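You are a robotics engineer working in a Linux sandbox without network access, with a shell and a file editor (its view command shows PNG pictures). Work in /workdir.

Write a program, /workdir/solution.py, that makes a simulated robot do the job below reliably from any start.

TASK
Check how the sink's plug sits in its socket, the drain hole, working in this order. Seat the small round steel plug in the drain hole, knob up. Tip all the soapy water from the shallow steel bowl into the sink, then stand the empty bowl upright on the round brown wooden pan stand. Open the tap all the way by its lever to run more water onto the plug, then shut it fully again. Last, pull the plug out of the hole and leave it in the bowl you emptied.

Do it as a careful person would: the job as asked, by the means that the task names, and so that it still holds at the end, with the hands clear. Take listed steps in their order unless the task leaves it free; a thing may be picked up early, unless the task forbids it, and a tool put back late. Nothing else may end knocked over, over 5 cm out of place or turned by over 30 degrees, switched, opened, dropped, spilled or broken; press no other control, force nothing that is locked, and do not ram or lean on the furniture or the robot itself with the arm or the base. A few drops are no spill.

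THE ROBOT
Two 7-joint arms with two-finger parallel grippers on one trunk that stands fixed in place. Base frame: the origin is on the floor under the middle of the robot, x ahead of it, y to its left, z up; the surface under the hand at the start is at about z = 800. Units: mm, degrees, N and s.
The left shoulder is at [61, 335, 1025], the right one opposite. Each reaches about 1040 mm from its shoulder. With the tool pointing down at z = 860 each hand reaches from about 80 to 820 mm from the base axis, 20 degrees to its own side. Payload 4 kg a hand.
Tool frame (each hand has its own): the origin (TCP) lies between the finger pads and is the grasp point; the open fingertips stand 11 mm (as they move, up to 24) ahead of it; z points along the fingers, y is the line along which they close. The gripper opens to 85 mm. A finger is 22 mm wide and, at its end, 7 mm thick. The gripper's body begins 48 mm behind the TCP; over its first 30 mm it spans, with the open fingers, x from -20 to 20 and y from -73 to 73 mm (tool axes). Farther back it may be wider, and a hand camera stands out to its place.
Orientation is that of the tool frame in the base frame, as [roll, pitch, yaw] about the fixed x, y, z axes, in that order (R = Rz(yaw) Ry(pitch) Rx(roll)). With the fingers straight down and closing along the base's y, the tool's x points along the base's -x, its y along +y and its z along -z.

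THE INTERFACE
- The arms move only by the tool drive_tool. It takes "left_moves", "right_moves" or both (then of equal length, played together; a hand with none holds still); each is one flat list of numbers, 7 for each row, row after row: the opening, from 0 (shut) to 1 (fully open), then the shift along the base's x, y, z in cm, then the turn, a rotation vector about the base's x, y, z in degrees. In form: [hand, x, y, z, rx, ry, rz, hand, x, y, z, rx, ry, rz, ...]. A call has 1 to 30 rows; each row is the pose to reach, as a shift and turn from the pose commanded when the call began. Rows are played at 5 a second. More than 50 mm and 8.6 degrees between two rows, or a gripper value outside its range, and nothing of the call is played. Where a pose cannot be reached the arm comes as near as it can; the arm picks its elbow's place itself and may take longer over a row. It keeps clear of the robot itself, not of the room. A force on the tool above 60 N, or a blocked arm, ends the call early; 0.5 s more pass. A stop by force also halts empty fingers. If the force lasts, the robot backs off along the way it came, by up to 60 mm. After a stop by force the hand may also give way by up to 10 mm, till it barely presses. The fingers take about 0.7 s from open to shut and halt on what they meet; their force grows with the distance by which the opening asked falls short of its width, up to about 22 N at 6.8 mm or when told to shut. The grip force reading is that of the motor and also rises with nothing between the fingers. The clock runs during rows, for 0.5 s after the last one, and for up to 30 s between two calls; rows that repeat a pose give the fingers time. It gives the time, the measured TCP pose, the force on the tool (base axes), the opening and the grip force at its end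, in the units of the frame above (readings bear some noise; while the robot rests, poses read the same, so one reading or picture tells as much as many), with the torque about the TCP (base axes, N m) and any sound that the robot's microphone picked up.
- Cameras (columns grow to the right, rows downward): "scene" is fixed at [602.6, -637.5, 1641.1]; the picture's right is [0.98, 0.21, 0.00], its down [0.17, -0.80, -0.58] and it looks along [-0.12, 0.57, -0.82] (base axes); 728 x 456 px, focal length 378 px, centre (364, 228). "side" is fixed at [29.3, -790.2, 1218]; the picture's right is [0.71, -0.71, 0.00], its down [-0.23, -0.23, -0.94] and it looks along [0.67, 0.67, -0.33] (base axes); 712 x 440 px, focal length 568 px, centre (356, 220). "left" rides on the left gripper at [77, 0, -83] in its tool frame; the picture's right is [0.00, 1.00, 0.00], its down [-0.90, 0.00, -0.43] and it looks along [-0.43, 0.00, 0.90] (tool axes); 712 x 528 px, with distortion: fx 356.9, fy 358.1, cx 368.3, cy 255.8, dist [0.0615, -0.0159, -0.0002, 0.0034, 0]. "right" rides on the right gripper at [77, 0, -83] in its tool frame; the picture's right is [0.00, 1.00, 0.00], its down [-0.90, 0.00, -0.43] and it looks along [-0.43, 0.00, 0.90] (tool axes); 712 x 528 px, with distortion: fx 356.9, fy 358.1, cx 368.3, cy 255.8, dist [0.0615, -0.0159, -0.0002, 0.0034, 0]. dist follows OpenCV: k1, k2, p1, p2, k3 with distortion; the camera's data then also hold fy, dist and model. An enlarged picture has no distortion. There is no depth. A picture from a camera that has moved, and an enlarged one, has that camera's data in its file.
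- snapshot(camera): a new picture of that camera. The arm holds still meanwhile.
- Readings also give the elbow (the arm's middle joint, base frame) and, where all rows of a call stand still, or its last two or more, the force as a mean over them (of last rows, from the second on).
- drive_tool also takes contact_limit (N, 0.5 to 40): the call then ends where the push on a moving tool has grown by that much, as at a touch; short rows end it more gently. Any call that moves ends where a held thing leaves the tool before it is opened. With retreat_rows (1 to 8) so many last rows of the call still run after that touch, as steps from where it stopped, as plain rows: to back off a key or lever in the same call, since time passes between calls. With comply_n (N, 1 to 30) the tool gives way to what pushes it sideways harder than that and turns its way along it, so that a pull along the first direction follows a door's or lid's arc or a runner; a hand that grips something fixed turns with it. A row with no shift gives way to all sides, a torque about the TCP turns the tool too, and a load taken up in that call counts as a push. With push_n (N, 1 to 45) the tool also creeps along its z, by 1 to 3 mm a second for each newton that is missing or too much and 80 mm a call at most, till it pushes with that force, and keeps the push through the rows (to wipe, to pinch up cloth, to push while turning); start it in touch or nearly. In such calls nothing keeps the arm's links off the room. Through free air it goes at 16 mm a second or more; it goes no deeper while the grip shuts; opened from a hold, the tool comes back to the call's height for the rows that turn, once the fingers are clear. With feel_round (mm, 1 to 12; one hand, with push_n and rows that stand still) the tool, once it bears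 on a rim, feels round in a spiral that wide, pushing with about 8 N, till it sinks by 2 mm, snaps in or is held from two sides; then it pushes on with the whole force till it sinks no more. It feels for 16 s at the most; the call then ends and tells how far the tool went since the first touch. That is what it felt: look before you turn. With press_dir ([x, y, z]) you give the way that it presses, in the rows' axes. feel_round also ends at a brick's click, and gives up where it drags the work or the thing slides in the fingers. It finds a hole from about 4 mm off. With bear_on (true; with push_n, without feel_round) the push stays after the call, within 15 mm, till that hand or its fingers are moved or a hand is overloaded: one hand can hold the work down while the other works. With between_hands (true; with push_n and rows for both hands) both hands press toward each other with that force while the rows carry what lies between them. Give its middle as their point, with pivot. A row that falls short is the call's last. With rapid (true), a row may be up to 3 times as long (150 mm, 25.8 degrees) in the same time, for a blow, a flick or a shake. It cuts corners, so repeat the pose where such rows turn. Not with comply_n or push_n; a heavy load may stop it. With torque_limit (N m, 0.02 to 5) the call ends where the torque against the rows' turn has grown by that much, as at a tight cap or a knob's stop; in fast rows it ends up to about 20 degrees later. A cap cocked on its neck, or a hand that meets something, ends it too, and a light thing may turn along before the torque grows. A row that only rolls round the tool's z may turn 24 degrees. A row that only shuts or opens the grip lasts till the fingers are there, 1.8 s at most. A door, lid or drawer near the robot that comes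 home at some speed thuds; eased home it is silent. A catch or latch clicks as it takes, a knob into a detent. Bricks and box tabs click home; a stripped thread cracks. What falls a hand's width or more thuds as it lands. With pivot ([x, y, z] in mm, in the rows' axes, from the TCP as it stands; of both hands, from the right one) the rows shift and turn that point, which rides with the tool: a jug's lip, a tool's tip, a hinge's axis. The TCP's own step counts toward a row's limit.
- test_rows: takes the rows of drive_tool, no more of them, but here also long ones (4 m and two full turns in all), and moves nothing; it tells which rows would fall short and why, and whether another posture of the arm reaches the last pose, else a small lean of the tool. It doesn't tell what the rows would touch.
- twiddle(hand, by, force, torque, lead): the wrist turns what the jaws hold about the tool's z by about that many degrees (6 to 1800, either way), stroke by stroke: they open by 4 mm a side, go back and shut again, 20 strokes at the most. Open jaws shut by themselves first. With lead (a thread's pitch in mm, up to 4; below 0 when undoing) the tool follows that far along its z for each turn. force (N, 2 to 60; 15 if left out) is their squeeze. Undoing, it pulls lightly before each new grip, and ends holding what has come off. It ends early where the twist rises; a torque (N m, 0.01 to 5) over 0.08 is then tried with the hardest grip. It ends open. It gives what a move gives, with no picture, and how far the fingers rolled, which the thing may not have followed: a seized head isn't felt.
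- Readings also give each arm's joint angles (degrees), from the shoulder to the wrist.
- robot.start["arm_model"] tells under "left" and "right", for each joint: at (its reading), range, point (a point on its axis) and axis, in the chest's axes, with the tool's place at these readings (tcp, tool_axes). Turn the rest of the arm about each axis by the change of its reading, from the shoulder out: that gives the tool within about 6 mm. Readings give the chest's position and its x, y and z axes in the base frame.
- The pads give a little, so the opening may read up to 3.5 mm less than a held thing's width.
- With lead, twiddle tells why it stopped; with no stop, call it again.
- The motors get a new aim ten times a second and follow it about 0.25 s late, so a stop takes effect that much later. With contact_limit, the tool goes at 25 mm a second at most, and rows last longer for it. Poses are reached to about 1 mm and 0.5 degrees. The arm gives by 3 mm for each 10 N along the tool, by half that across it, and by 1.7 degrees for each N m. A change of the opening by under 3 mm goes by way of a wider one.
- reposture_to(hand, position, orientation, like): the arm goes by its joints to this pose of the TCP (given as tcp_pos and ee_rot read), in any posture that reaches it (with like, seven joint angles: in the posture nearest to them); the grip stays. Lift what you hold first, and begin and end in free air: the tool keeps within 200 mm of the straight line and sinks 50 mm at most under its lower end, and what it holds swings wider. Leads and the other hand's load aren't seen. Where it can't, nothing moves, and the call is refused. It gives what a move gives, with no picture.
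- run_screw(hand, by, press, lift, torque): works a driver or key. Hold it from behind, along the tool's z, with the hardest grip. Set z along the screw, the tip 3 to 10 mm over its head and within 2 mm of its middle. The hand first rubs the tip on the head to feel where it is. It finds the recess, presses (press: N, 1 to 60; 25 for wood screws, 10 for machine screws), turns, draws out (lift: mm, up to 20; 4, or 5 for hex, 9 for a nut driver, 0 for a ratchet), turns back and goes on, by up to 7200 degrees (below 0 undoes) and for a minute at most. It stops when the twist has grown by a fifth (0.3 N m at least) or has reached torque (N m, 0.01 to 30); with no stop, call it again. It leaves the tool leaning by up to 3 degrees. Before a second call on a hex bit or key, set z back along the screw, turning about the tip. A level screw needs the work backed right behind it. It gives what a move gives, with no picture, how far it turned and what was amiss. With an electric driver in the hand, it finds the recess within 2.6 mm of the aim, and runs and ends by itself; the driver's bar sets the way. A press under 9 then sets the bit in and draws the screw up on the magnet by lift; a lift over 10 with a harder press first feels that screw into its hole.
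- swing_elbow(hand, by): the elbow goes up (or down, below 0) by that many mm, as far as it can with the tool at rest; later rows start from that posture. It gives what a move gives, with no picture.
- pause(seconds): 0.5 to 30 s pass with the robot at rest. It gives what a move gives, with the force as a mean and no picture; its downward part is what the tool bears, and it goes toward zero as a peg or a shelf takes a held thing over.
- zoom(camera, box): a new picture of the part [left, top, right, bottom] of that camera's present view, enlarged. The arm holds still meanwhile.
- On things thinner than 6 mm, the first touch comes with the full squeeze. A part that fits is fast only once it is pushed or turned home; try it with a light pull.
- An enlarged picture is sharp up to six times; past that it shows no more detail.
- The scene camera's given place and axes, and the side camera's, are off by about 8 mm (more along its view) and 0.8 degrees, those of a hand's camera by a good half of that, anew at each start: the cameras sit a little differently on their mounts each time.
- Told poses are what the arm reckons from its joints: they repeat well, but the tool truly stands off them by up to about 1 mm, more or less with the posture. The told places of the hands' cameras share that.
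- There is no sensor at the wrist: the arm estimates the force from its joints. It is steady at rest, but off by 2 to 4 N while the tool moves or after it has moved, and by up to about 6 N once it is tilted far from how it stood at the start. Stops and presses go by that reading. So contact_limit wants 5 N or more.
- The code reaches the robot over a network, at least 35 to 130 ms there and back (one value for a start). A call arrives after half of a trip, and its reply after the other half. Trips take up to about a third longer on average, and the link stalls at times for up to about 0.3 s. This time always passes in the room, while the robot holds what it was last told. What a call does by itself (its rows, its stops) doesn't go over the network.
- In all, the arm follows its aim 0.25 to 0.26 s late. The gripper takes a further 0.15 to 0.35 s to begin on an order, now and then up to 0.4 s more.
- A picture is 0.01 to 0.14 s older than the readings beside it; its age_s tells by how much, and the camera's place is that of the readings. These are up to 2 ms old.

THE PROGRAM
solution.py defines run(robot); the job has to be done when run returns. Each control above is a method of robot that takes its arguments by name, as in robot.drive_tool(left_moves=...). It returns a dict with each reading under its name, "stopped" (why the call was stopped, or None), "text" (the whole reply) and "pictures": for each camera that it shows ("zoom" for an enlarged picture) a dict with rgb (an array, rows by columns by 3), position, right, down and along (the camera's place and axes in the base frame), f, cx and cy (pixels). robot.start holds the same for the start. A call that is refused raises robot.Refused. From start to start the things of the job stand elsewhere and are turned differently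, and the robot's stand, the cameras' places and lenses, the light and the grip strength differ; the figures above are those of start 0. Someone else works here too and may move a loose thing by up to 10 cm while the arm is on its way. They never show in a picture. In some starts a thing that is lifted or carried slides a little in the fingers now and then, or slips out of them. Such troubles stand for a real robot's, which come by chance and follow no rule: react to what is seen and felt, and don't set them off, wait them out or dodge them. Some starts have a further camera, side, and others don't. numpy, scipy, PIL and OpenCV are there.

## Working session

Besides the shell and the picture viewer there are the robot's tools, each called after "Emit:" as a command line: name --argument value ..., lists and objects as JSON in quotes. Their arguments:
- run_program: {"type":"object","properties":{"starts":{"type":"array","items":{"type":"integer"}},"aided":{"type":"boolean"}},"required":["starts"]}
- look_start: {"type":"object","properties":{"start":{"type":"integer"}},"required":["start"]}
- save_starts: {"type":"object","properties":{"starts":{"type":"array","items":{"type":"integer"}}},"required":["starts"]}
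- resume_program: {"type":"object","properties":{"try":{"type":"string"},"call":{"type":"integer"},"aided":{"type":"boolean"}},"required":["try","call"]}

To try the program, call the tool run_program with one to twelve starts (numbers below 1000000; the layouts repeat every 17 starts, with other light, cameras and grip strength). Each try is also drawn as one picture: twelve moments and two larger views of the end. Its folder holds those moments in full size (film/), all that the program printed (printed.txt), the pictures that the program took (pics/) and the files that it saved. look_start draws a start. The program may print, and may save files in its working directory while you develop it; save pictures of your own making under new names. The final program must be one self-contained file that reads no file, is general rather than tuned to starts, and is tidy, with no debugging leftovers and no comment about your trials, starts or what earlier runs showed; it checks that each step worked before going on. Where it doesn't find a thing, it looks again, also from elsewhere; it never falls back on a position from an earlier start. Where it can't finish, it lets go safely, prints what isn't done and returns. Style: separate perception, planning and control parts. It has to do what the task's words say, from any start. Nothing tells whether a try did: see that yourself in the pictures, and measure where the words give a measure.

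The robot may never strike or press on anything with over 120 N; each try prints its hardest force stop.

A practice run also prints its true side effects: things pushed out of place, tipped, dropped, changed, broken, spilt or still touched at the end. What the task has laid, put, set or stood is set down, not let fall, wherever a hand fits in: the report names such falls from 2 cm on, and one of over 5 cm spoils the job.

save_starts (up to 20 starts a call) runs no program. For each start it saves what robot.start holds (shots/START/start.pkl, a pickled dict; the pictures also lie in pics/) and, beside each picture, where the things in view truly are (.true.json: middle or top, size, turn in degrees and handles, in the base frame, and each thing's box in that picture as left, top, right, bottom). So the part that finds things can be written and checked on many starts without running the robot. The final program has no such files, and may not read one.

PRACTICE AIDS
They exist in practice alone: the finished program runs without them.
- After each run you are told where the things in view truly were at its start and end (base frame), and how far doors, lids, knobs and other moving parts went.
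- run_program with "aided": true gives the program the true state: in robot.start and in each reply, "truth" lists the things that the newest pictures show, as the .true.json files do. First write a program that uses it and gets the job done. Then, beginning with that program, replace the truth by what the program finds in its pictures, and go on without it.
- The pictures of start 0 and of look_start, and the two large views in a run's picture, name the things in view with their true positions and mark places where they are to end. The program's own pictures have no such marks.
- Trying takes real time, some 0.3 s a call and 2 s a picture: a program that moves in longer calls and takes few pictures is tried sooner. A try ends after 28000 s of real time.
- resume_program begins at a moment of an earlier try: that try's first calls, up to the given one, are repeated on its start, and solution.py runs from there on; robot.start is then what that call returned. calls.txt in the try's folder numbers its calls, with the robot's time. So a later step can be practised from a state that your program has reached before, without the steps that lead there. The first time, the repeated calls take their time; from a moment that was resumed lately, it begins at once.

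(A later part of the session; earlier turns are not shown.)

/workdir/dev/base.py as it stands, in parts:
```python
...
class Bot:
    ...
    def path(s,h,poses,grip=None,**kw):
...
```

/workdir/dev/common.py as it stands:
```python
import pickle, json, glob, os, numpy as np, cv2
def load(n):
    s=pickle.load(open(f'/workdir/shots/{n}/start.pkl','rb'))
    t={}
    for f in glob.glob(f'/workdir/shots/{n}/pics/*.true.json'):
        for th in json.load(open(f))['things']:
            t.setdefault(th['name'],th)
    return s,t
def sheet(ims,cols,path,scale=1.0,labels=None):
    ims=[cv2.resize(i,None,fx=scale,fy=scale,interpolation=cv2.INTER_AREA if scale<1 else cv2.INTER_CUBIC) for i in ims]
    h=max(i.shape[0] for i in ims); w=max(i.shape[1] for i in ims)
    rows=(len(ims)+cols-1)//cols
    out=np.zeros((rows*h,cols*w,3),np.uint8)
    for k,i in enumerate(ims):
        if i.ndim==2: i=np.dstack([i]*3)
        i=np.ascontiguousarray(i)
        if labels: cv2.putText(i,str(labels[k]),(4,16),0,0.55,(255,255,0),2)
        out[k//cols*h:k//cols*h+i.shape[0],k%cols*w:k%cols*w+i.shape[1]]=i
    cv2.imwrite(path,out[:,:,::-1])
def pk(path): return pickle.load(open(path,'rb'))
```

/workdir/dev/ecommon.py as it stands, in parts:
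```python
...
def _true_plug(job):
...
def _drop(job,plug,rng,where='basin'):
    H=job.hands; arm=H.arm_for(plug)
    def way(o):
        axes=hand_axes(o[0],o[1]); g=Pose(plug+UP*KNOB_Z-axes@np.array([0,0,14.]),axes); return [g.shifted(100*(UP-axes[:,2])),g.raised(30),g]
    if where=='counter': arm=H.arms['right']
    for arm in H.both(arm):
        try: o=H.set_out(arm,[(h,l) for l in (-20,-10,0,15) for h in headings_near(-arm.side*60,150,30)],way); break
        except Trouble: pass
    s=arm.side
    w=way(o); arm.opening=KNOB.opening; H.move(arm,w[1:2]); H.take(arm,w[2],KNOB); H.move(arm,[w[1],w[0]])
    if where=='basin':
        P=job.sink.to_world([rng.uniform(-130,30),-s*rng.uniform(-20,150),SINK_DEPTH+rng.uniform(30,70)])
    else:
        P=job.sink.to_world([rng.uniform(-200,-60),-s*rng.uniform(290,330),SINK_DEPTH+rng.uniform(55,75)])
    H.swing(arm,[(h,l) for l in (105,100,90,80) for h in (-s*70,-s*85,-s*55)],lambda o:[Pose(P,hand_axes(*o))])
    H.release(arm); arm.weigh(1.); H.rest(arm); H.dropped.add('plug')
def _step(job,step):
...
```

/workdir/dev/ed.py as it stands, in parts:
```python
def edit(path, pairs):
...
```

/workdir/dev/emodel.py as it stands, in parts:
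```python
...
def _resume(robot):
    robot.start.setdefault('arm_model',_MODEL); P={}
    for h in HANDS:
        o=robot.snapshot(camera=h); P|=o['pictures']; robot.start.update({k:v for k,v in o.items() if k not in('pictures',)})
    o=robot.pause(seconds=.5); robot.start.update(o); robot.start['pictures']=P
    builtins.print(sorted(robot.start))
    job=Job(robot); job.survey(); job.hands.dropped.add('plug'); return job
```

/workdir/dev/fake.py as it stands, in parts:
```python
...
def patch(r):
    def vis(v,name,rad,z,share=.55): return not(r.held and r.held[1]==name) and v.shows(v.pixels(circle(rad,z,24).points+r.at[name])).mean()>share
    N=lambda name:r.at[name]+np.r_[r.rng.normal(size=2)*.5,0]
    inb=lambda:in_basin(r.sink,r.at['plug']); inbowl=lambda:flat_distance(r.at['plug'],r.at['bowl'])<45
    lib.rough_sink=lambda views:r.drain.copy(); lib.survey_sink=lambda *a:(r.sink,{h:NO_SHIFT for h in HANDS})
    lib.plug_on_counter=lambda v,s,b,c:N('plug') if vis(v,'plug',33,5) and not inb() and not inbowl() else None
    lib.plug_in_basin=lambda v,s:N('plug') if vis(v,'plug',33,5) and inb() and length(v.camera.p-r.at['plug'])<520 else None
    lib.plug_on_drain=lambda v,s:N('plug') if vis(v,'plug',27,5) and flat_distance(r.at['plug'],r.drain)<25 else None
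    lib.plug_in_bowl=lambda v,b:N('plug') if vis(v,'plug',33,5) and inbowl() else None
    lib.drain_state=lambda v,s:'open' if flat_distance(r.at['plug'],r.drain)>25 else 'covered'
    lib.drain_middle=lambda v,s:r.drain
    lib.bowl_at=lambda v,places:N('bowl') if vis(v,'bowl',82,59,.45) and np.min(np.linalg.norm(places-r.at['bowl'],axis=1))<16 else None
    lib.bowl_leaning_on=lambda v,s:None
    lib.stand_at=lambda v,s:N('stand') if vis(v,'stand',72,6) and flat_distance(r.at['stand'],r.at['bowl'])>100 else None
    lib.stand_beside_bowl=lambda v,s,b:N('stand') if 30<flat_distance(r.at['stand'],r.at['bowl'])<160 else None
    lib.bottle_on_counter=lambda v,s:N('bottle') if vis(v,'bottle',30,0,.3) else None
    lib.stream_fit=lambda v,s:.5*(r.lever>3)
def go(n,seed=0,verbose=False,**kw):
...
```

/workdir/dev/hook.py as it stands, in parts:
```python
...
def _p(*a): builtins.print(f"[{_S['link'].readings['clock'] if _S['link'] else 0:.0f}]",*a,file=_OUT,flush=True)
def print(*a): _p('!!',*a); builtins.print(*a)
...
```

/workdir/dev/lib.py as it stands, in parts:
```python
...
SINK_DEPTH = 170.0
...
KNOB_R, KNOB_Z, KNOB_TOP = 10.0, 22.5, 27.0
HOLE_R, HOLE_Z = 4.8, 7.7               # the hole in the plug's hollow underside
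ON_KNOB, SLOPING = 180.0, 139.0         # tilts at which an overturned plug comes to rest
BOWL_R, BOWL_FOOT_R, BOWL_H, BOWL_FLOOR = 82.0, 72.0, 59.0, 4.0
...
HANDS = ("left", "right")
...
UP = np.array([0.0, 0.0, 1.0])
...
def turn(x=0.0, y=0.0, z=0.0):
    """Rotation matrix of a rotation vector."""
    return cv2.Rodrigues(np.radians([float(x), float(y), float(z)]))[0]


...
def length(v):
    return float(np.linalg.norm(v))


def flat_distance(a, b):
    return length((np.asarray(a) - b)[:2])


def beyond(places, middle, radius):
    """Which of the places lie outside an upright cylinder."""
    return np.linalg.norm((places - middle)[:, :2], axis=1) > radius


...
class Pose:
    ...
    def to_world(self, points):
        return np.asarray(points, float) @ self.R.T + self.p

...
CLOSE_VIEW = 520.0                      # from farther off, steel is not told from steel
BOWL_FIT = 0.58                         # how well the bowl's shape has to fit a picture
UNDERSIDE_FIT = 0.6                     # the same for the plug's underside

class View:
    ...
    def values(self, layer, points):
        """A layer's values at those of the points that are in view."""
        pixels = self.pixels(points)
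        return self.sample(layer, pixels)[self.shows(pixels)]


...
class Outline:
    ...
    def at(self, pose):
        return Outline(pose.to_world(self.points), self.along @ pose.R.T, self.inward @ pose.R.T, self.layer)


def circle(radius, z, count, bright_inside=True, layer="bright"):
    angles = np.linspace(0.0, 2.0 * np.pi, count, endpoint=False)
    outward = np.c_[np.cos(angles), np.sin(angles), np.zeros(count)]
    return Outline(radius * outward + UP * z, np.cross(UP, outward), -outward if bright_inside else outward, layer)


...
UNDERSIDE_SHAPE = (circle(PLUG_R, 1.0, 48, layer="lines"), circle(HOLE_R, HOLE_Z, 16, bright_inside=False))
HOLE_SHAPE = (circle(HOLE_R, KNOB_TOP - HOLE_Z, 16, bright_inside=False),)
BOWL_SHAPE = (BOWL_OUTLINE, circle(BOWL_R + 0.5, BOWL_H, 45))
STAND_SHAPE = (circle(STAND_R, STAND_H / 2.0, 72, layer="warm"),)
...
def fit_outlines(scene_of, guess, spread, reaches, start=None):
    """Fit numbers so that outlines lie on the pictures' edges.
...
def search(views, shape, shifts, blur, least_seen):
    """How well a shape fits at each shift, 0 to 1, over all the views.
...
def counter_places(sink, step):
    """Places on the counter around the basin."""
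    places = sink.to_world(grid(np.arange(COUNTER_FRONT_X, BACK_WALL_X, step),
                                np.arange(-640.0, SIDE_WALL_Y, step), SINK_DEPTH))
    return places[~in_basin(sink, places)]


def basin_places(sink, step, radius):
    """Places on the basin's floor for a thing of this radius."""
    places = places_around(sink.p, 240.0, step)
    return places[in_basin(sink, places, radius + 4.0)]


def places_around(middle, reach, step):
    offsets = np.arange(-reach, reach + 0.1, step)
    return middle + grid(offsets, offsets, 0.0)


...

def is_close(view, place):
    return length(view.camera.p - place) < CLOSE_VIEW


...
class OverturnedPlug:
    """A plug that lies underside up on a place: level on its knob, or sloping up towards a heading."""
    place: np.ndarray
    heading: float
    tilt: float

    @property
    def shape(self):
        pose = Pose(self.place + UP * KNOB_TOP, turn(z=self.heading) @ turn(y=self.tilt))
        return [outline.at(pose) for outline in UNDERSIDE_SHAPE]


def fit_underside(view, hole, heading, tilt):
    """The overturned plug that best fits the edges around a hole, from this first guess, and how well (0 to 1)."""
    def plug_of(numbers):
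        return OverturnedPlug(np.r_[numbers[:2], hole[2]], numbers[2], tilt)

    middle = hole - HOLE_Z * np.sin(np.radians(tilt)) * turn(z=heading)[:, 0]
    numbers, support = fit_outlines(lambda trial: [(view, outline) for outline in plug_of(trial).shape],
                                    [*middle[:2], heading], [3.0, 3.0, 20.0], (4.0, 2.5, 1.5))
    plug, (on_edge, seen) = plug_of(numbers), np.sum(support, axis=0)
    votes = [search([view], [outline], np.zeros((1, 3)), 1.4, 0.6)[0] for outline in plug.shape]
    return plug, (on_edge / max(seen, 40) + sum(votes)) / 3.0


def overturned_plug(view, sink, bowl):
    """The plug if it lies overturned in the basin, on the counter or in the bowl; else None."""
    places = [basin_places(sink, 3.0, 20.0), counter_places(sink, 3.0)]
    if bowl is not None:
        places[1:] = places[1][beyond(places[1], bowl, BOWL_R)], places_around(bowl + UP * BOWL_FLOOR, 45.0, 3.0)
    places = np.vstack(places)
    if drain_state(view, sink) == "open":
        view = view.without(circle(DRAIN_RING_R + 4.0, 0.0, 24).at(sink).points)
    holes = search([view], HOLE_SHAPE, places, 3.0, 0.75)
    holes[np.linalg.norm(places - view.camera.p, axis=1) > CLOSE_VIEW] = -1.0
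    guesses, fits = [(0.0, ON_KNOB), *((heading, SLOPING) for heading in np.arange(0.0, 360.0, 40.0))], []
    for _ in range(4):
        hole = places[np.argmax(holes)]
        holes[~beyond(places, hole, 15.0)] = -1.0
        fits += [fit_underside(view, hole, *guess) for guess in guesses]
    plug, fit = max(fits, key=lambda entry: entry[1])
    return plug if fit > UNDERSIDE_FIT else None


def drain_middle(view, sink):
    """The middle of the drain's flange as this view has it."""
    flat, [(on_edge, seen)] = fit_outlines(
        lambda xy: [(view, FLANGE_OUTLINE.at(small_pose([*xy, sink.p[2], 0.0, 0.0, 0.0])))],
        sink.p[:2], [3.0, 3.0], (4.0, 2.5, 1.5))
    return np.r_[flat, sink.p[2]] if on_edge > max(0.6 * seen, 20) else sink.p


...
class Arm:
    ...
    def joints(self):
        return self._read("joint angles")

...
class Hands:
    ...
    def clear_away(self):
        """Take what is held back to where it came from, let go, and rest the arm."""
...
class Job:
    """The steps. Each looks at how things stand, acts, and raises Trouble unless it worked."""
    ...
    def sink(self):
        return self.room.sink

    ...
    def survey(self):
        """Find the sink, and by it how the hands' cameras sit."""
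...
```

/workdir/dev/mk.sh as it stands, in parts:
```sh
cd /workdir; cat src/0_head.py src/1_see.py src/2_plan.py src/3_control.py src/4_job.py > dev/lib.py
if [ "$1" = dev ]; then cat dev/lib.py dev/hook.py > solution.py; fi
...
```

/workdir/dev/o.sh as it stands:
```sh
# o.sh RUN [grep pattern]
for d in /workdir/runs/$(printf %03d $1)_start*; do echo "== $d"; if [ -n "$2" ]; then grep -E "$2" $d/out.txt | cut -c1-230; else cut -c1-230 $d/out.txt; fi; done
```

```bash
cd /workdir; python - <<'EOF'
import sys; sys.path.insert(0,'dev')
from ed import edit
edit('1_see.py',[
("UNDERSIDE_FIT = 0.6                     # the same for the plug's underside","UNDERSIDE_FIT = 0.44                    # the same for the plug's underside"),
("HOLE_SHAPE = (circle(HOLE_R, KNOB_TOP - HOLE_Z, 16, bright_inside=False),)\n",""),
(("""    @property
    def shape(self):
        pose = Pose(self.place""","def drain_middle"),'''    @property
    def pose(self):
        return Pose(self.place + UP * KNOB_TOP, turn(z=self.heading) @ turn(y=self.tilt))

    @property
    def shape(self):
        return [outline.at(self.pose) for outline in UNDERSIDE_SHAPE]


def fit_underside(view, guess):
    """The overturned plug that best fits the edges near a guess, and how well (up to 1).

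    Round its hole the underside is plain, where an upright plug shows the edges and gleams of its knob.
    """
    def plug_of(numbers):
        return OverturnedPlug(np.r_[numbers[:2], guess.place[2]], numbers[2], guess.tilt)

    numbers, support = fit_outlines(lambda trial: [(view, outline) for outline in plug_of(trial).shape],
                                    [*guess.place[:2], guess.heading], [3.0, 3.0, 20.0], (4.0, 2.5, 1.5))
    plug, (on_edge, seen) = plug_of(numbers), np.sum(support, axis=0)
    votes = [search([view], [outline], np.zeros((1, 3)), 1.4, 0.6)[0] for outline in plug.shape]
    plain = view.values(view.bright, plug.pose.to_world(
        np.vstack([circle(radius, HOLE_Z, 32).points for radius in (8.5, 10.0, 11.5, 13.0, 15.0, 17.0)])))
    unevenness = plain.std() if len(plain) > 60 else 1.0
    return plug, (on_edge / max(seen, 40) + sum(votes)) / 3.0 - 1.5 * unevenness


def overturned_plug(view, sink, bowl):
    """The plug if it lies overturned, close by, in the basin, on the counter or in the bowl; else None."""
    places = np.vstack([basin_places(sink, 3.5, 20.0), counter_places(sink, 3.5)])
    if bowl is not None:
        places = np.vstack([places[beyond(places, bowl, BOWL_R)], places_around(bowl + UP * BOWL_FLOOR, 45.0, 3.5)])
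    pixels = view.pixels(places + UP * KNOB_TOP)
    places = places[np.all((pixels > 0.0) & (pixels < view.size), axis=1) & is_close(view, places)]
    if len(places) == 0:
        return None
    fits = []
    for heading, tilt in [(0.0, ON_KNOB), *((heading, SLOPING) for heading in np.arange(0.0, 360.0, 24.0))]:
        rim, hole = OverturnedPlug(np.zeros(3), heading, tilt).shape
        rough = search([view], [rim], places, 3.5, 0.7) + search([view], [hole], places, 3.0, 0.7)
        fits.append(fit_underside(view, OverturnedPlug(places[np.argmax(rough)], heading, tilt)))
    plug, fit = max(fits, key=lambda entry: entry[1])
    return plug if fit > UNDERSIDE_FIT else None


'''),
("""def is_close(view, place):
    return length(view.camera.p - place) < CLOSE_VIEW""","""def is_close(view, places):
    return np.linalg.norm(places - view.camera.p, axis=-1) < CLOSE_VIEW"""),
])
EOF
sh dev/mk.sh; cd dev; cat > t_ov18.py <<'EOF'
from ovset import *
import lib,time
from multiprocessing import Pool
C=[]
_f=lib.fit_underside
def fu(*a):
    r=_f(*a); C.append(r); return r
lib.fit_underside=fu
def one(d):
    out=[]; run,st=int(d.split('/')[-1][:3]),int(d.split('start')[1])
    if not os.path.exists(d+'/cal.pkl'): return out
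    L=log(run,st); sink,M=cal(run,st); rest=0
    for k,e in enumerate(L):
        cam=list(e[1])[0]
        if cam not in HANDS or e[0] not in('take_plug','drain_views','seat_plug','views_over','rest_view'): continue
        if e[0]=='rest_view':
            rest+=1
            if rest%4!=2: continue
        t=e[3].get('plug')
        if t and t['tilt']>20: continue
        v=V(e,cam,M[cam]); b=e[3].get('steel bowl of soapy water'); bowl=None
        if b and b['centre'][2]>838 and b['tilt']<3: bowl=np.r_[b['centre'][:2],sink.p[2]+183]
        C.clear(); lib.overturned_plug(v,sink,bowl)
        if C:
            p,f=max(C,key=lambda c:c[1]); print(f'S{f:.2f} {run}/{st}/{k}',e[0],p.tilt,p.place-sink.p,None if not t else round(flat_distance(p.place,np.array(t['centre']))),f'd{length(v.camera.p-p.place):.0f}',flush=True)
if __name__=='__main__':
    with Pool(2) as P: P.map(one,sorted(sum((glob.glob(f'/workdir/runs/{g:03d}_start*') for g in eval(sys.argv[1])),[])),1)
EOF
timeout 570 python t_ov18.py '[23,40,24,21]' > /tmp/neg.txt; wc -l /tmp/neg.txt; sort -r /tmp/neg.txt | head -30
```

```text
343 /tmp/neg.txt
S0.57 23/63/25 rest_view 180.0 [  54.7 -420.   187. ] 9 d463
S0.53 21/34/24 rest_view 139.0 [ 101.4 -359.6  187. ] 17 d464
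S0.52 24/75/25 rest_view 139.0 [ 176.6 -421.9  170. ] None d518
S0.52 24/73/25 rest_view 139.0 [ 161.9 -358.1  170. ] None d506
S0.52 23/67/24 rest_view 139.0 [ 106.8 -349.   187. ] 16 d460
S0.50 40/128/24 rest_view 180.0 [  45.  -408.2  187. ] 10 d455
S0.50 21/36/24 rest_view 139.0 [ 165.3 -356.4  187. ] 16 d487
S0.49 23/64/24 rest_view 139.0 [  98.8 -385.1  187. ] 13 d465
S0.49 21/35/25 rest_view 139.0 [  95.5 -398.5  187. ] 15 d474
S0.48 40/133/24 rest_view 180.0 [  14.8 -341.6  187. ] 6 d435
S0.48 24/77/40 rest_view 139.0 [  52.1 -410.7  170. ] None d467
S0.48 23/62/25 rest_view 180.0 [ 103.3 -389.6  187. ] 11 d467
S0.48 21/47/7 rest_view 139.0 [-15.9 356.5 170. ] 9 d444
S0.47 24/81/24 rest_view 180.0 [ 101.4 -391.2  170. ] None d475
S0.47 24/72/24 rest_view 139.0 [ 131.8 -378.7  170. ] None d492
S0.46 24/80/24 rest_view 180.0 [  58.3 -426.6  170. ] None d481
S0.45 23/69/24 rest_view 180.0 [ 103.  -397.8  187. ] 11 d467
S0.44 40/99/24 rest_view 180.0 [  19.4 -339.1  187. ] 8 d440
S0.44 24/77/24 drain_views 139.0 [-41.4 -20.9   0. ] None d352
S0.44 23/66/24 rest_view 180.0 [   5.5 -376.   187. ] 7 d439
S0.43 40/117/24 rest_view 180.0 [   2.5 -371.9  187. ] 10 d445
S0.43 24/83/24 rest_view 139.0 [   0.8 -372.5  170. ] None d446
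S0.43 24/78/7 rest_view 139.0 [-29.  411.2 170. ] None d464
S0.43 23/61/24 rest_view 139.0 [  66.5 -390.7  187. ] 15 d452
S0.41 24/82/24 rest_view 180.0 [  16.1 -343.4  170. ] None d447
S0.40 23/68/7 rest_view 139.0 [ 28.4 360.2 170. ] 10 d455
S0.40 23/65/24 rest_view 139.0 [  10.4 -342.5  187. ] 9 d438
S0.39 40/127/7 rest_view 139.0 [-222.4  277.8  170. ] 13 d471
S0.39 23/70/6 take_plug 139.0 [-178.9  421.2  170. ] 1 d221
S0.39 23/69/20 drain_views 139.0 [-1.3 -6.2  0. ] 6 d361
```

```bash
cd /workdir/dev; grep -E "take_plug|seat_plug" /tmp/neg.txt | sort -r | head -12; grep -cE "take_plug|seat_plug" /tmp/neg.txt; grep -E "drain_views" /tmp/neg.txt | sort -r | head -5; sed -i 's/^    lib.stream_fit=/    lib.overturned_plug=lambda *a:None\n    lib.stream_fit=/' fake.py; time python fake.py 'range(17)'
```

```text
S0.39 23/70/6 take_plug 139.0 [-178.9  421.2  170. ] 1 d221
S0.39 21/43/6 take_plug 139.0 [-165.5  386.2  170. ] 1 d210
S0.38 23/69/6 take_plug 139.0 [-280.4  392.8  170. ] 8 d218
S0.38 23/67/6 take_plug 139.0 [-235.6  349.1  170. ] 9 d225
S0.37 40/133/6 take_plug 139.0 [-302.7  398.5  170. ] 9 d224
S0.37 24/75/6 take_plug 139.0 [-97.4 307.9 170. ] None d217
S0.37 24/74/6 take_plug 139.0 [-214.9  310.3  170. ] None d223
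S0.36 24/82/6 take_plug 139.0 [-303.6  398.9  170. ] None d211
S0.36 21/38/12 seat_plug 139.0 [-1.2  5.5  0. ] 5 d223
S0.36 21/32/6 take_plug 139.0 [-148.3  389.   170. ] 1 d217
S0.36 21/32/24 take_plug 139.0 [-160.   378.8  170. ] 9 d218
S0.35 40/99/6 take_plug 180.0 [-301.6  403.2  170. ] 3 d217
147
S0.44 24/77/24 drain_views 139.0 [-41.4 -20.9   0. ] None d352
S0.39 23/69/20 drain_views 139.0 [-1.3 -6.2  0. ] 6 d361
S0.38 24/82/20 drain_views 139.0 [-1.8 -5.2  0. ] None d358
S0.36 23/64/20 drain_views 139.0 [-1.9 -6.8  0. ] 7 d366
S0.35 40/93/21 drain_views 139.0 [-2.1 -5.8  0. ] 8 d349
0 0 OK  t230 cpu5 carry 18/31 q6/wall/lim [16. 74. 24.] [ 1. 14.] [0]
1 0 OK  t255 cpu6 carry 21/37 q6/wall/lim [19. 77. 17.] [ 0. 12.] [0]
2 0 OK  t237 cpu6 carry 20/28 q6/wall/lim [21. 81. 15.] [ 1. 18.] [0]
3 0 OK  t236 cpu12 carry 20/35 q6/wall/lim [21. 67. 11.] [10.  6.] [0]
4 0 OK  t241 cpu11 carry 21/29 q6/wall/lim [19. 86. 21.] [18.  6.] [0]
5 0 OK  t246 cpu5 carry 18/35 q6/wall/lim [19. 72. 19.] [ 0. 12.] [0]
6 0 OK  t232 cpu6 carry 19/33 q6/wall/lim [16. 84. 17.] [ 1. 10.] [0]
7 0 OK  t233 cpu6 carry 19/29 q6/wall/lim [20. 69. 14.] [ 1. 11.] [0]
9 0 OK  t249 cpu6 carry 20/36 q6/wall/lim [19. 81. 17.] [ 1. 12.] [0]
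8 0 OK  t233 cpu7 carry 19/36 q6/wall/lim [19. 84. 12.] [ 1. 11.] [0]
10 0 OK  t237 cpu5 carry 19/31 q6/wall/lim [20. 69. 27.] [ 1. 13.] [0]
11 0 OK  t247 cpu5 carry 20/33 q6/wall/lim [18. 77. 17.] [ 0. 10.] [0]
12 0 OK  t237 cpu6 carry 18/32 q6/wall/lim [16. 81. 16.] [ 1. 14.] [0]
13 0 OK  t238 cpu6 carry 20/30 q6/wall/lim [13. 81. 25.] [1. 9.] [0]
14 0 OK  t236 cpu7 carry 19/35 q6/wall/lim [20. 86. 12.] [16.  6.] [0]
15 0 OK  t233 cpu7 carry 19/35 q6/wall/lim [18. 78. 20.] [ 1. 13.] [0]
16 0 OK  t243 cpu6 carry 19/35 q6/wall/lim [19. 81. 15.] [ 1. 14.] [0]
17 of 17
real	0m59.684s
user	1m53.581s
sys	0m0.458s
```

```bash
cd /workdir; sed -n 140,162p runs/044_start149/calls.txt; cat > dev/e54.py <<'EOF'
def _run(robot):
    job=_resume(robot); _true_plug(job)
    b=_T['steel bowl of soapy water']
    if b['centre'][2]>838:
        job.stand=np.r_[b['centre'][:2],job.sink.p[2]+SINK_DEPTH]; job.bowl_is_empty=job.tap_was_open=job.bowl_is_set=True
        _p('RESULT',_step(job,job.stow_plug),_step(job,job.place_bowl))
    else: _p('RESULT',_step(job,job.seat_plug))
    _true_plug(job)
EOF
cat dev/lib.py dev/hook.py dev/ecommon.py dev/emodel.py dev/e54.py > solution.py
```

```text
140 284.3 s reposture_to
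141 286.5 s reposture_to
142 288.5 s reposture_to
143 288.5 s snapshot
144 291.1 s reposture_to
145 292.5 s reposture_to
146 292.5 s snapshot
147 295.9 s reposture_to
148 297.9 s reposture_to
149 299.9 s reposture_to
150 299.9 s snapshot
151 302.8 s reposture_to
152 304.3 s reposture_to
153 304.3 s snapshot
154 307.4 s reposture_to
155 309.0 s reposture_to
156 309.0 s snapshot
157 312.5 s reposture_to
158 314.5 s reposture_to
159 316.4 s reposture_to
160 316.4 s snapshot
161 319.4 s reposture_to
162 321.8 s reposture_to
```

Emit:
resume_program --try "044_start149" --call 163 --aided true

```text
start 149: the program ran to its end; ended at 540 s after 113 calls; force stops 0; side effects: none; picture: runs/051_start149/film.png
truly, at the start (base frame, mm): plug middle [621.0, 410.0, 813.0], turned -129.0 degrees; kitchen sink plug hole top [623.0, 0.0, 630.0], turned -90.0 degrees; steel bowl of soapy water middle [466.0, -361.0, 829.0], turned 77.0 degrees; sink bowl middle [594.0, 0.0, 642.0], turned -90.0 degrees; wooden pan stand middle [733.0, -393.0, 807.0], turned -164.0 degrees; tap lever middle [828.0, -60.0, 872.0], turned to 0.0 degrees (shut 0.0, open 40.0); tap spout middle [750.0, 0.0, 1072.0], turned to 0.0 degrees (shut 0.0, open 60.0); kitchen scale middle [470.0, -630.0, 809.0], turned -90.0 degrees
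truly, at the end (base frame, mm): plug middle [735.0, -390.0, 830.0], turned -28.0 degrees; kitchen sink plug hole top [623.0, 0.0, 630.0], turned -90.0 degrees; steel bowl of soapy water middle [734.0, -390.0, 842.0], turned 22.0 degrees; sink bowl middle [594.0, 0.0, 642.0], turned -90.0 degrees; wooden pan stand middle [733.0, -393.0, 806.0], turned -164.0 degrees; tap lever middle [828.0, -60.0, 872.0], turned to -0.0 degrees (shut 0.0, open 40.0); tap spout middle [750.0, 0.0, 1072.0], turned to -0.0 degrees (shut 0.0, open 60.0); washing-up liquid middle [780.0, 440.0, 912.0], turned -90.0 degrees
truly, parts that move: tap lever turns from 0 (shut) to 40 (open) degrees: 0 at the start, 0 to 40 on the way, -0 at the end; tap spout turns from 0 (shut) to 60 (open) degrees: 0 at the start, 0 to 0 on the way, -0 at the end; dial turns from 0 (shut) to 355 (open) degrees: 0 at the start, 0 to 0 on the way, 0 at the end; left sink cupboard door turns from 0 (shut) to 94 (open) degrees: 0 at the start, 0 to 0 on the way, 0 at the end; right sink cupboard door turns from 0 (shut) to 94 (open) degrees: 0 at the start, 0 to 0 on the way, 0 at the end
['arm_model', 'chest axes', 'chest position', 'clock', 'left_ee_rot', 'left_elbow', 'left_finger_force', 'left_grip_width', 'left_joint angles', 'left_mean force', 'left_moment', 'left_tcp_pos', 'left_wrist_force', 'pictures', 'right_ee_rot', 'right_elbow', 'right_finger_force', 'right_grip_width', 'right_joint angles', 'right_mean force', 'right_moment', 'right_tcp_pos', 'right_wrist_force', 'stopped', 'taken', 'text', 'truth']
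the plug lay overturned, and had to be turned first
```

```bash
cd /workdir; sh dev/o.sh 51 'TRUTH|!!|TAKE|OV|RESULT|stop' | cut -c1-160; for r in 048_start6 049_start8 050_start3; do echo $r; for t in $(grep TRUTH runs/$r/out.txt | sed 's/^\[\([0-9]*\)\].*/\1/'); do awk -v t=$t '$4=="snapshot" && $2>t-0.6 && $2<t+0.6 {print t, $1; exit}' runs/$r/calls.txt; done; done
```

```text
== /workdir/runs/051_start149
[367] TRUTH [-62.5   5.7  16.2] tilt 138 az -59
[377] OV None
[389] OV None
[396] OV None
[405] OV (array([-70.1,  15.1,   0. ]), 303, 139.0)
[426] OV (array([-69.6,  13.1,   0. ]), 304, 139.0)
[458] TAKE plug 72.0 right 65.6 [ 0.6 -0.7  1.2]
[472] stop turn_plug  [574.0, 146.0, 655.3] [2.1, 4.2, 2.9] 65.6
[473] !! the plug lay overturned, and had to be turned first
[488] TRUTH [-48.5 156.7  12.2] tilt 0 az 0
[498] OV None
[505] OV None
[512] TAKE plug 26.0 right 20.0 [-0.  -0.4 -0.3]
[528] stop stow_plug  [727.4, -392.0, 855.2] [-1.3, 1.6, 4.2] 20.0
[540] RESULT True True
[540] TRUTH [ 111.5 -390.3  199.2] tilt 0 az 0
048_start6
358 193
432 233
471 251
556 296
628 327
697 360
719 374
049_start8
521 265
603 307
678 347
745 383
816 416
883 450
917 471
050_start3
279 149
363 192
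420 224
479 253
560 295
583 309
```

View /workdir/runs/051_start149/film.png

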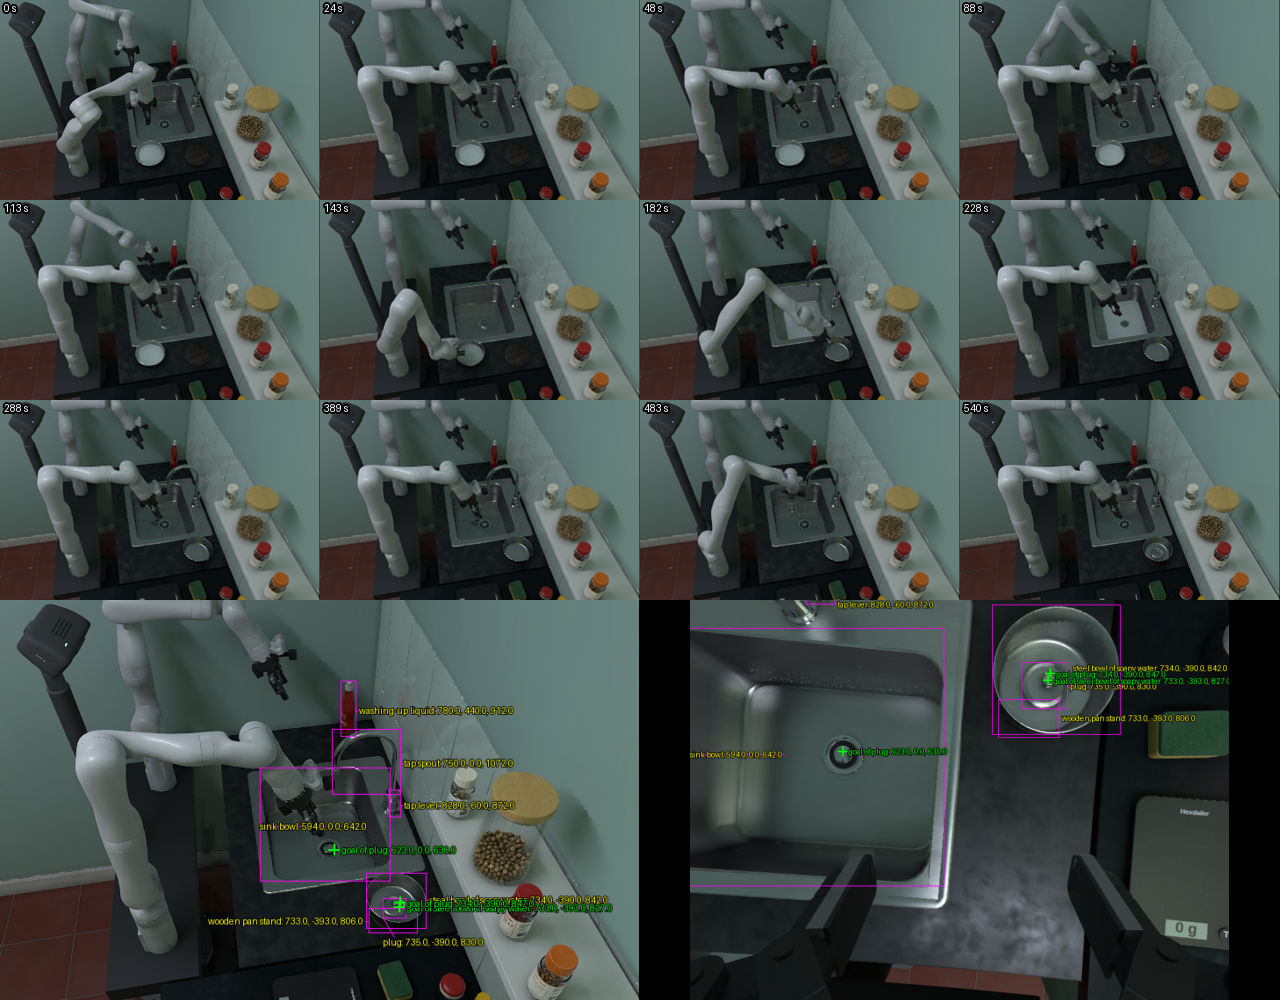

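```bash
cd /workdir; cat > dev/e55.py <<'EOF'
def _run(robot):
    job=Job(robot); job.survey(); _step(job,job.seat_plug); rng=np.random.default_rng(int(job.arms['left'].joints[0]*1000)%1000); cases=0; dropped=False
    for k in range(16):
        plug=_true_plug(job)
        if plug is None or cases>=3: break
        try:
            if isinstance(plug,OverturnedPlug) or (dropped and rng.random()<.15):
                cases+=isinstance(plug,OverturnedPlug); _p('REAL'); ok=_step(job,job.seat_plug); _p('RESULT',ok); dropped=False
                if not ok: break
            else: _drop(job,plug,rng); dropped=True
        except Trouble as t:
            print('gen',t); job.hands.clear_away()
        except UnboundLocalError:
            job.hands.clear_away(); _p('REAL'); ok=_step(job,job.seat_plug); _p('RESULT',ok)
            if not ok: break
    _true_plug(job)
EOF
sed -i 's/for l in (105,100,90,80)/for l in (100,90,80)/; s/for l in (-20,-10,0,15) for h in headings_near(-arm.side\*60,150,30)/for l in (-10,0,-20,15) for h in headings_near(-arm.side*60,150,30)/' dev/ecommon.py
cat dev/lib.py dev/hook.py dev/ecommon.py dev/e55.py > solution.py
```

```text
(no output)
```

Emit:
run_program --starts '[9,10,12,15]' --aided true

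```text
start 9: the program ran to its end; ended at 1899 s after 896 calls; force stops 0; side effects: sink sink drain1 plug was dropped, not set down; picture: runs/052_start9/film.png
truly, at the start (base frame, mm): plug middle [457.0, 386.0, 813.0], turned -2.0 degrees; kitchen sink plug hole top [623.0, 0.0, 630.0], turned -90.0 degrees; steel bowl of soapy water middle [391.0, -397.0, 829.0], turned -100.0 degrees; sink bowl middle [594.0, 0.0, 642.0], turned -90.0 degrees; wooden pan stand middle [679.0, -416.0, 807.0], turned -25.0 degrees; tap lever middle [828.0, -60.0, 872.0], turned to 0.0 degrees (shut 0.0, open 40.0); tap spout middle [750.0, 0.0, 1072.0], turned to 0.0 degrees (shut 0.0, open 60.0); kitchen scale middle [470.0, -630.0, 809.0], turned -90.0 degrees; washing-up liquid middle [711.0, 390.0, 912.0], turned -90.0 degrees; kitchen scale tare button middle [384.0, -685.0, 819.0], slid to -0.0 (shut 0.0, open 2.0)
truly, at the end (base frame, mm): plug middle [583.0, -45.0, 643.0], turned 8.0 degrees; kitchen sink plug hole top [623.0, 0.0, 630.0], turned -90.0 degrees; steel bowl of soapy water middle [391.0, -397.0, 829.0], turned -100.0 degrees; sink bowl middle [594.0, 0.0, 642.0], turned -90.0 degrees; wooden pan stand middle [679.0, -416.0, 807.0], turned -25.0 degrees; tap lever middle [828.0, -60.0, 872.0], turned to 0.0 degrees (shut 0.0, open 40.0); washing-up liquid middle [711.0, 390.0, 912.0], turned -90.0 degrees; tap spout middle [750.0, 0.0, 1072.0], turned to 0.0 degrees (shut 0.0, open 60.0)
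truly, parts that move: tap lever turns from 0 (shut) to 40 (open) degrees: 0 at the start, 0 to 0 on the way, 0 at the end; tap spout turns from 0 (shut) to 60 (open) degrees: 0 at the start, 0 to 0 on the way, 0 at the end; kitchen scale tare button slides from 0 (shut) to 2 (open) mm: -0 at the start, -0 to -0 on the way, -0 at the end; left sink cupboard door turns from 0 (shut) to 94 (open) degrees: 0 at the start, 0 to 0 on the way, 0 at the end; right sink cupboard door turns from 0 (shut) to 94 (open) degrees: 0 at the start, 0 to 0 on the way, 0 at the end; dial turns from 0 (shut) to 355 (open) degrees: 0 at the start, 0 to 0 on the way, 0 at the end
gen the plug slipped out of the fingers
the plug lay overturned, and had to be turned first
the plug lay overturned, and had to be turned first
the fingers missed the plug
gen the arm has no safe way there
the plug lay overturned, and had to be turned first
the plug slipped out of the fingers
the plug is no longer where it was
the plug is no longer where it was
the plug is no longer where it was
the plug is no longer where it was
the plug is no longer where it was
the plug is no longer where it was
the plug lay overturned, and had to be turned first
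solution.py:1240: UserWarning: Gimbal lock detected. Setting third angle to zero since it is not possible to uniquely determine all angles.
  stopped = arm.swing(start, joints)

start 10: the program ran to its end; ended at 1681 s after 749 calls; force stops 0; side effects: sink sink drain1 plug tipped; sink sink drain1 plug was dropped, not set down; picture: runs/052_start10/film.png
truly, at the start (base frame, mm): plug middle [648.0, 378.0, 813.0], turned 135.0 degrees; kitchen sink plug hole top [623.0, 0.0, 630.0], turned -90.0 degrees; steel bowl of soapy water middle [467.0, -398.0, 829.0], turned 10.0 degrees; sink bowl middle [594.0, 0.0, 642.0], turned -90.0 degrees; wooden pan stand middle [706.0, -400.0, 807.0], turned -11.0 degrees; tap lever middle [828.0, -60.0, 872.0], turned to 0.0 degrees (shut 0.0, open 40.0); tap spout middle [750.0, 0.0, 1072.0], turned to 0.0 degrees (shut 0.0, open 60.0)
truly, at the end (base frame, mm): plug middle [639.0, 173.0, 647.0], turned -106.0 degrees; kitchen sink plug hole top [623.0, 0.0, 630.0], turned -90.0 degrees; steel bowl of soapy water middle [467.0, -398.0, 829.0], turned 10.0 degrees; sink bowl middle [594.0, 0.0, 642.0], turned -90.0 degrees; wooden pan stand middle [706.0, -400.0, 807.0], turned -11.0 degrees; tap lever middle [828.0, -60.0, 872.0], turned to 0.0 degrees (shut 0.0, open 40.0); tap spout middle [750.0, 0.0, 1072.0], turned to 0.0 degrees (shut 0.0, open 60.0); washing-up liquid middle [829.0, 390.0, 912.0], turned -90.0 degrees
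truly, parts that move: tap lever turns from 0 (shut) to 40 (open) degrees: 0 at the start, 0 to 0 on the way, 0 at the end; tap spout turns from 0 (shut) to 60 (open) degrees: 0 at the start, 0 to 0 on the way, 0 at the end; left sink cupboard door turns from 0 (shut) to 94 (open) degrees: 0 at the start, 0 to 0 on the way, 0 at the end; right sink cupboard door turns from 0 (shut) to 94 (open) degrees: 0 at the start, 0 to 0 on the way, 0 at the end
the plug lay overturned, and had to be turned first
the plug is no longer where it was
the plug lay overturned, and had to be turned first
the plug is no longer where it was
the plug is no longer where it was
the plug is no longer where it was
the plug is no longer where it was
the plug is no longer where it was
the plug is no longer where it was
the plug is no longer where it was
the plug is no longer where it was
the plug is no longer where it was
the plug is no longer where it was

start 12: the program ran to its end; ended at 1177 s after 554 calls; force stops 0; side effects: sink sink drain1 plug was dropped, not set down; picture: runs/052_start12/film.png
truly, at the start (base frame, mm): plug middle [508.0, 304.0, 813.0], turned -12.0 degrees; kitchen sink plug hole top [623.0, 0.0, 630.0], turned -90.0 degrees; steel bowl of soapy water middle [441.0, -362.0, 829.0], turned 9.0 degrees; sink bowl middle [594.0, 0.0, 642.0], turned -90.0 degrees; wooden pan stand middle [682.0, -425.0, 807.0], turned 7.0 degrees; tap lever middle [828.0, -60.0, 872.0], turned to 0.0 degrees (shut 0.0, open 40.0); tap spout middle [750.0, 0.0, 1072.0], turned to 0.0 degrees (shut 0.0, open 60.0); kitchen scale middle [470.0, -630.0, 809.0], turned -90.0 degrees; sponge middle [675.0, -610.0, 816.0]; kitchen scale tare button middle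 [384.0, -685.0, 819.0], slid to -0.0 (shut 0.0, open 2.0)
truly, at the end (base frame, mm): plug middle [501.0, 74.0, 643.0], turned 53.0 degrees; kitchen sink plug hole top [623.0, 0.0, 630.0], turned -90.0 degrees; steel bowl of soapy water middle [441.0, -362.0, 829.0], turned 9.0 degrees; sink bowl middle [594.0, 0.0, 642.0], turned -90.0 degrees; wooden pan stand middle [682.0, -425.0, 807.0], turned 7.0 degrees; tap lever middle [828.0, -60.0, 872.0], turned to 0.0 degrees (shut 0.0, open 40.0); tap spout middle [750.0, 0.0, 1072.0], turned to 0.0 degrees (shut 0.0, open 60.0); washing-up liquid middle [830.0, 390.0, 912.0], turned -90.0 degrees
truly, parts that move: tap lever turns from 0 (shut) to 40 (open) degrees: 0 at the start, 0 to 0 on the way, 0 at the end; tap spout turns from 0 (shut) to 60 (open) degrees: 0 at the start, 0 to 0 on the way, 0 at the end; kitchen scale tare button slides from 0 (shut) to 2 (open) mm: -0 at the start, -0 to -0 on the way, -0 at the end; right sink cupboard door turns from 0 (shut) to 94 (open) degrees: 0 at the start, 0 to 0 on the way, 0 at the end; dial turns from 0 (shut) to 355 (open) degrees: 0 at the start, 0 to 0 on the way, 0 at the end; left sink cupboard door turns from 0 (shut) to 94 (open) degrees: 0 at the start, 0 to 0 on the way, 0 at the end
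gen the right arm fell short (stopped (right hand): the held thing left the tool; the commanded pose is now the measured one)
the plug lay overturned, and had to be turned first
gen the arm has no safe way there
gen the arm has no safe way there
gen the arm has no safe way there
the plug lay overturned, and had to be turned first
the plug lay overturned, and had to be turned first
solution.py:1240: UserWarning: Gimbal lock detected. Setting third angle to zero since it is not possible to uniquely determine all angles.
  stopped = arm.swing(start, joints)
gen the plug slipped out of the fingers

start 15: the program ran to its end; ended at 1054 s after 486 calls; force stops 0; side effects: sink sink drain1 plug tipped; sink sink drain1 plug was dropped, not set down; picture: runs/052_start15/film.png
truly, at the start (base frame, mm): plug middle [525.0, 388.0, 813.0], turned 56.0 degrees; kitchen sink plug hole top [673.0, 0.0, 630.0], turned -90.0 degrees; steel bowl of soapy water middle [438.0, -353.0, 829.0], turned 44.0 degrees; sink bowl middle [644.0, 0.0, 642.0], turned -90.0 degrees; wooden pan stand middle [682.0, -381.0, 807.0], turned -146.0 degrees; tap lever middle [878.0, -60.0, 872.0], turned to 0.0 degrees (shut 0.0, open 40.0); tap spout middle [800.0, 0.0, 1072.0], turned to 0.0 degrees (shut 0.0, open 60.0); kitchen scale middle [520.0, -630.0, 809.0], turned -90.0 degrees
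truly, at the end (base frame, mm): plug middle [583.0, 57.0, 647.0], turned -62.0 degrees; kitchen sink plug hole top [673.0, 0.0, 630.0], turned -90.0 degrees; steel bowl of soapy water middle [438.0, -353.0, 829.0], turned 44.0 degrees; sink bowl middle [644.0, 0.0, 642.0], turned -90.0 degrees; wooden pan stand middle [682.0, -381.0, 807.0], turned -146.0 degrees; tap lever middle [878.0, -60.0, 872.0], turned to 0.0 degrees (shut 0.0, open 40.0); tap spout middle [800.0, 0.0, 1072.0], turned to 0.0 degrees (shut 0.0, open 60.0); washing-up liquid middle [830.0, 434.0, 912.0], turned -90.0 degrees
truly, parts that move: tap lever turns from 0 (shut) to 40 (open) degrees: 0 at the start, 0 to 0 on the way, 0 at the end; tap spout turns from 0 (shut) to 60 (open) degrees: 0 at the start, 0 to 0 on the way, 0 at the end; left sink cupboard door turns from 0 (shut) to 94 (open) degrees: 0 at the start, 0 to 0 on the way, 0 at the end; right sink cupboard door turns from 0 (shut) to 94 (open) degrees: 0 at the start, 0 to 0 on the way, 0 at the end
the plug lay overturned, and had to be turned first
the plug is no longer where it was
the plug is no longer where it was
the plug is no longer where it was
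the plug is no longer where it was
the plug is no longer where it was
the plug is no longer where it was
the plug is no longer where it was
the plug is no longer where it was
the plug is no longer where it was
```

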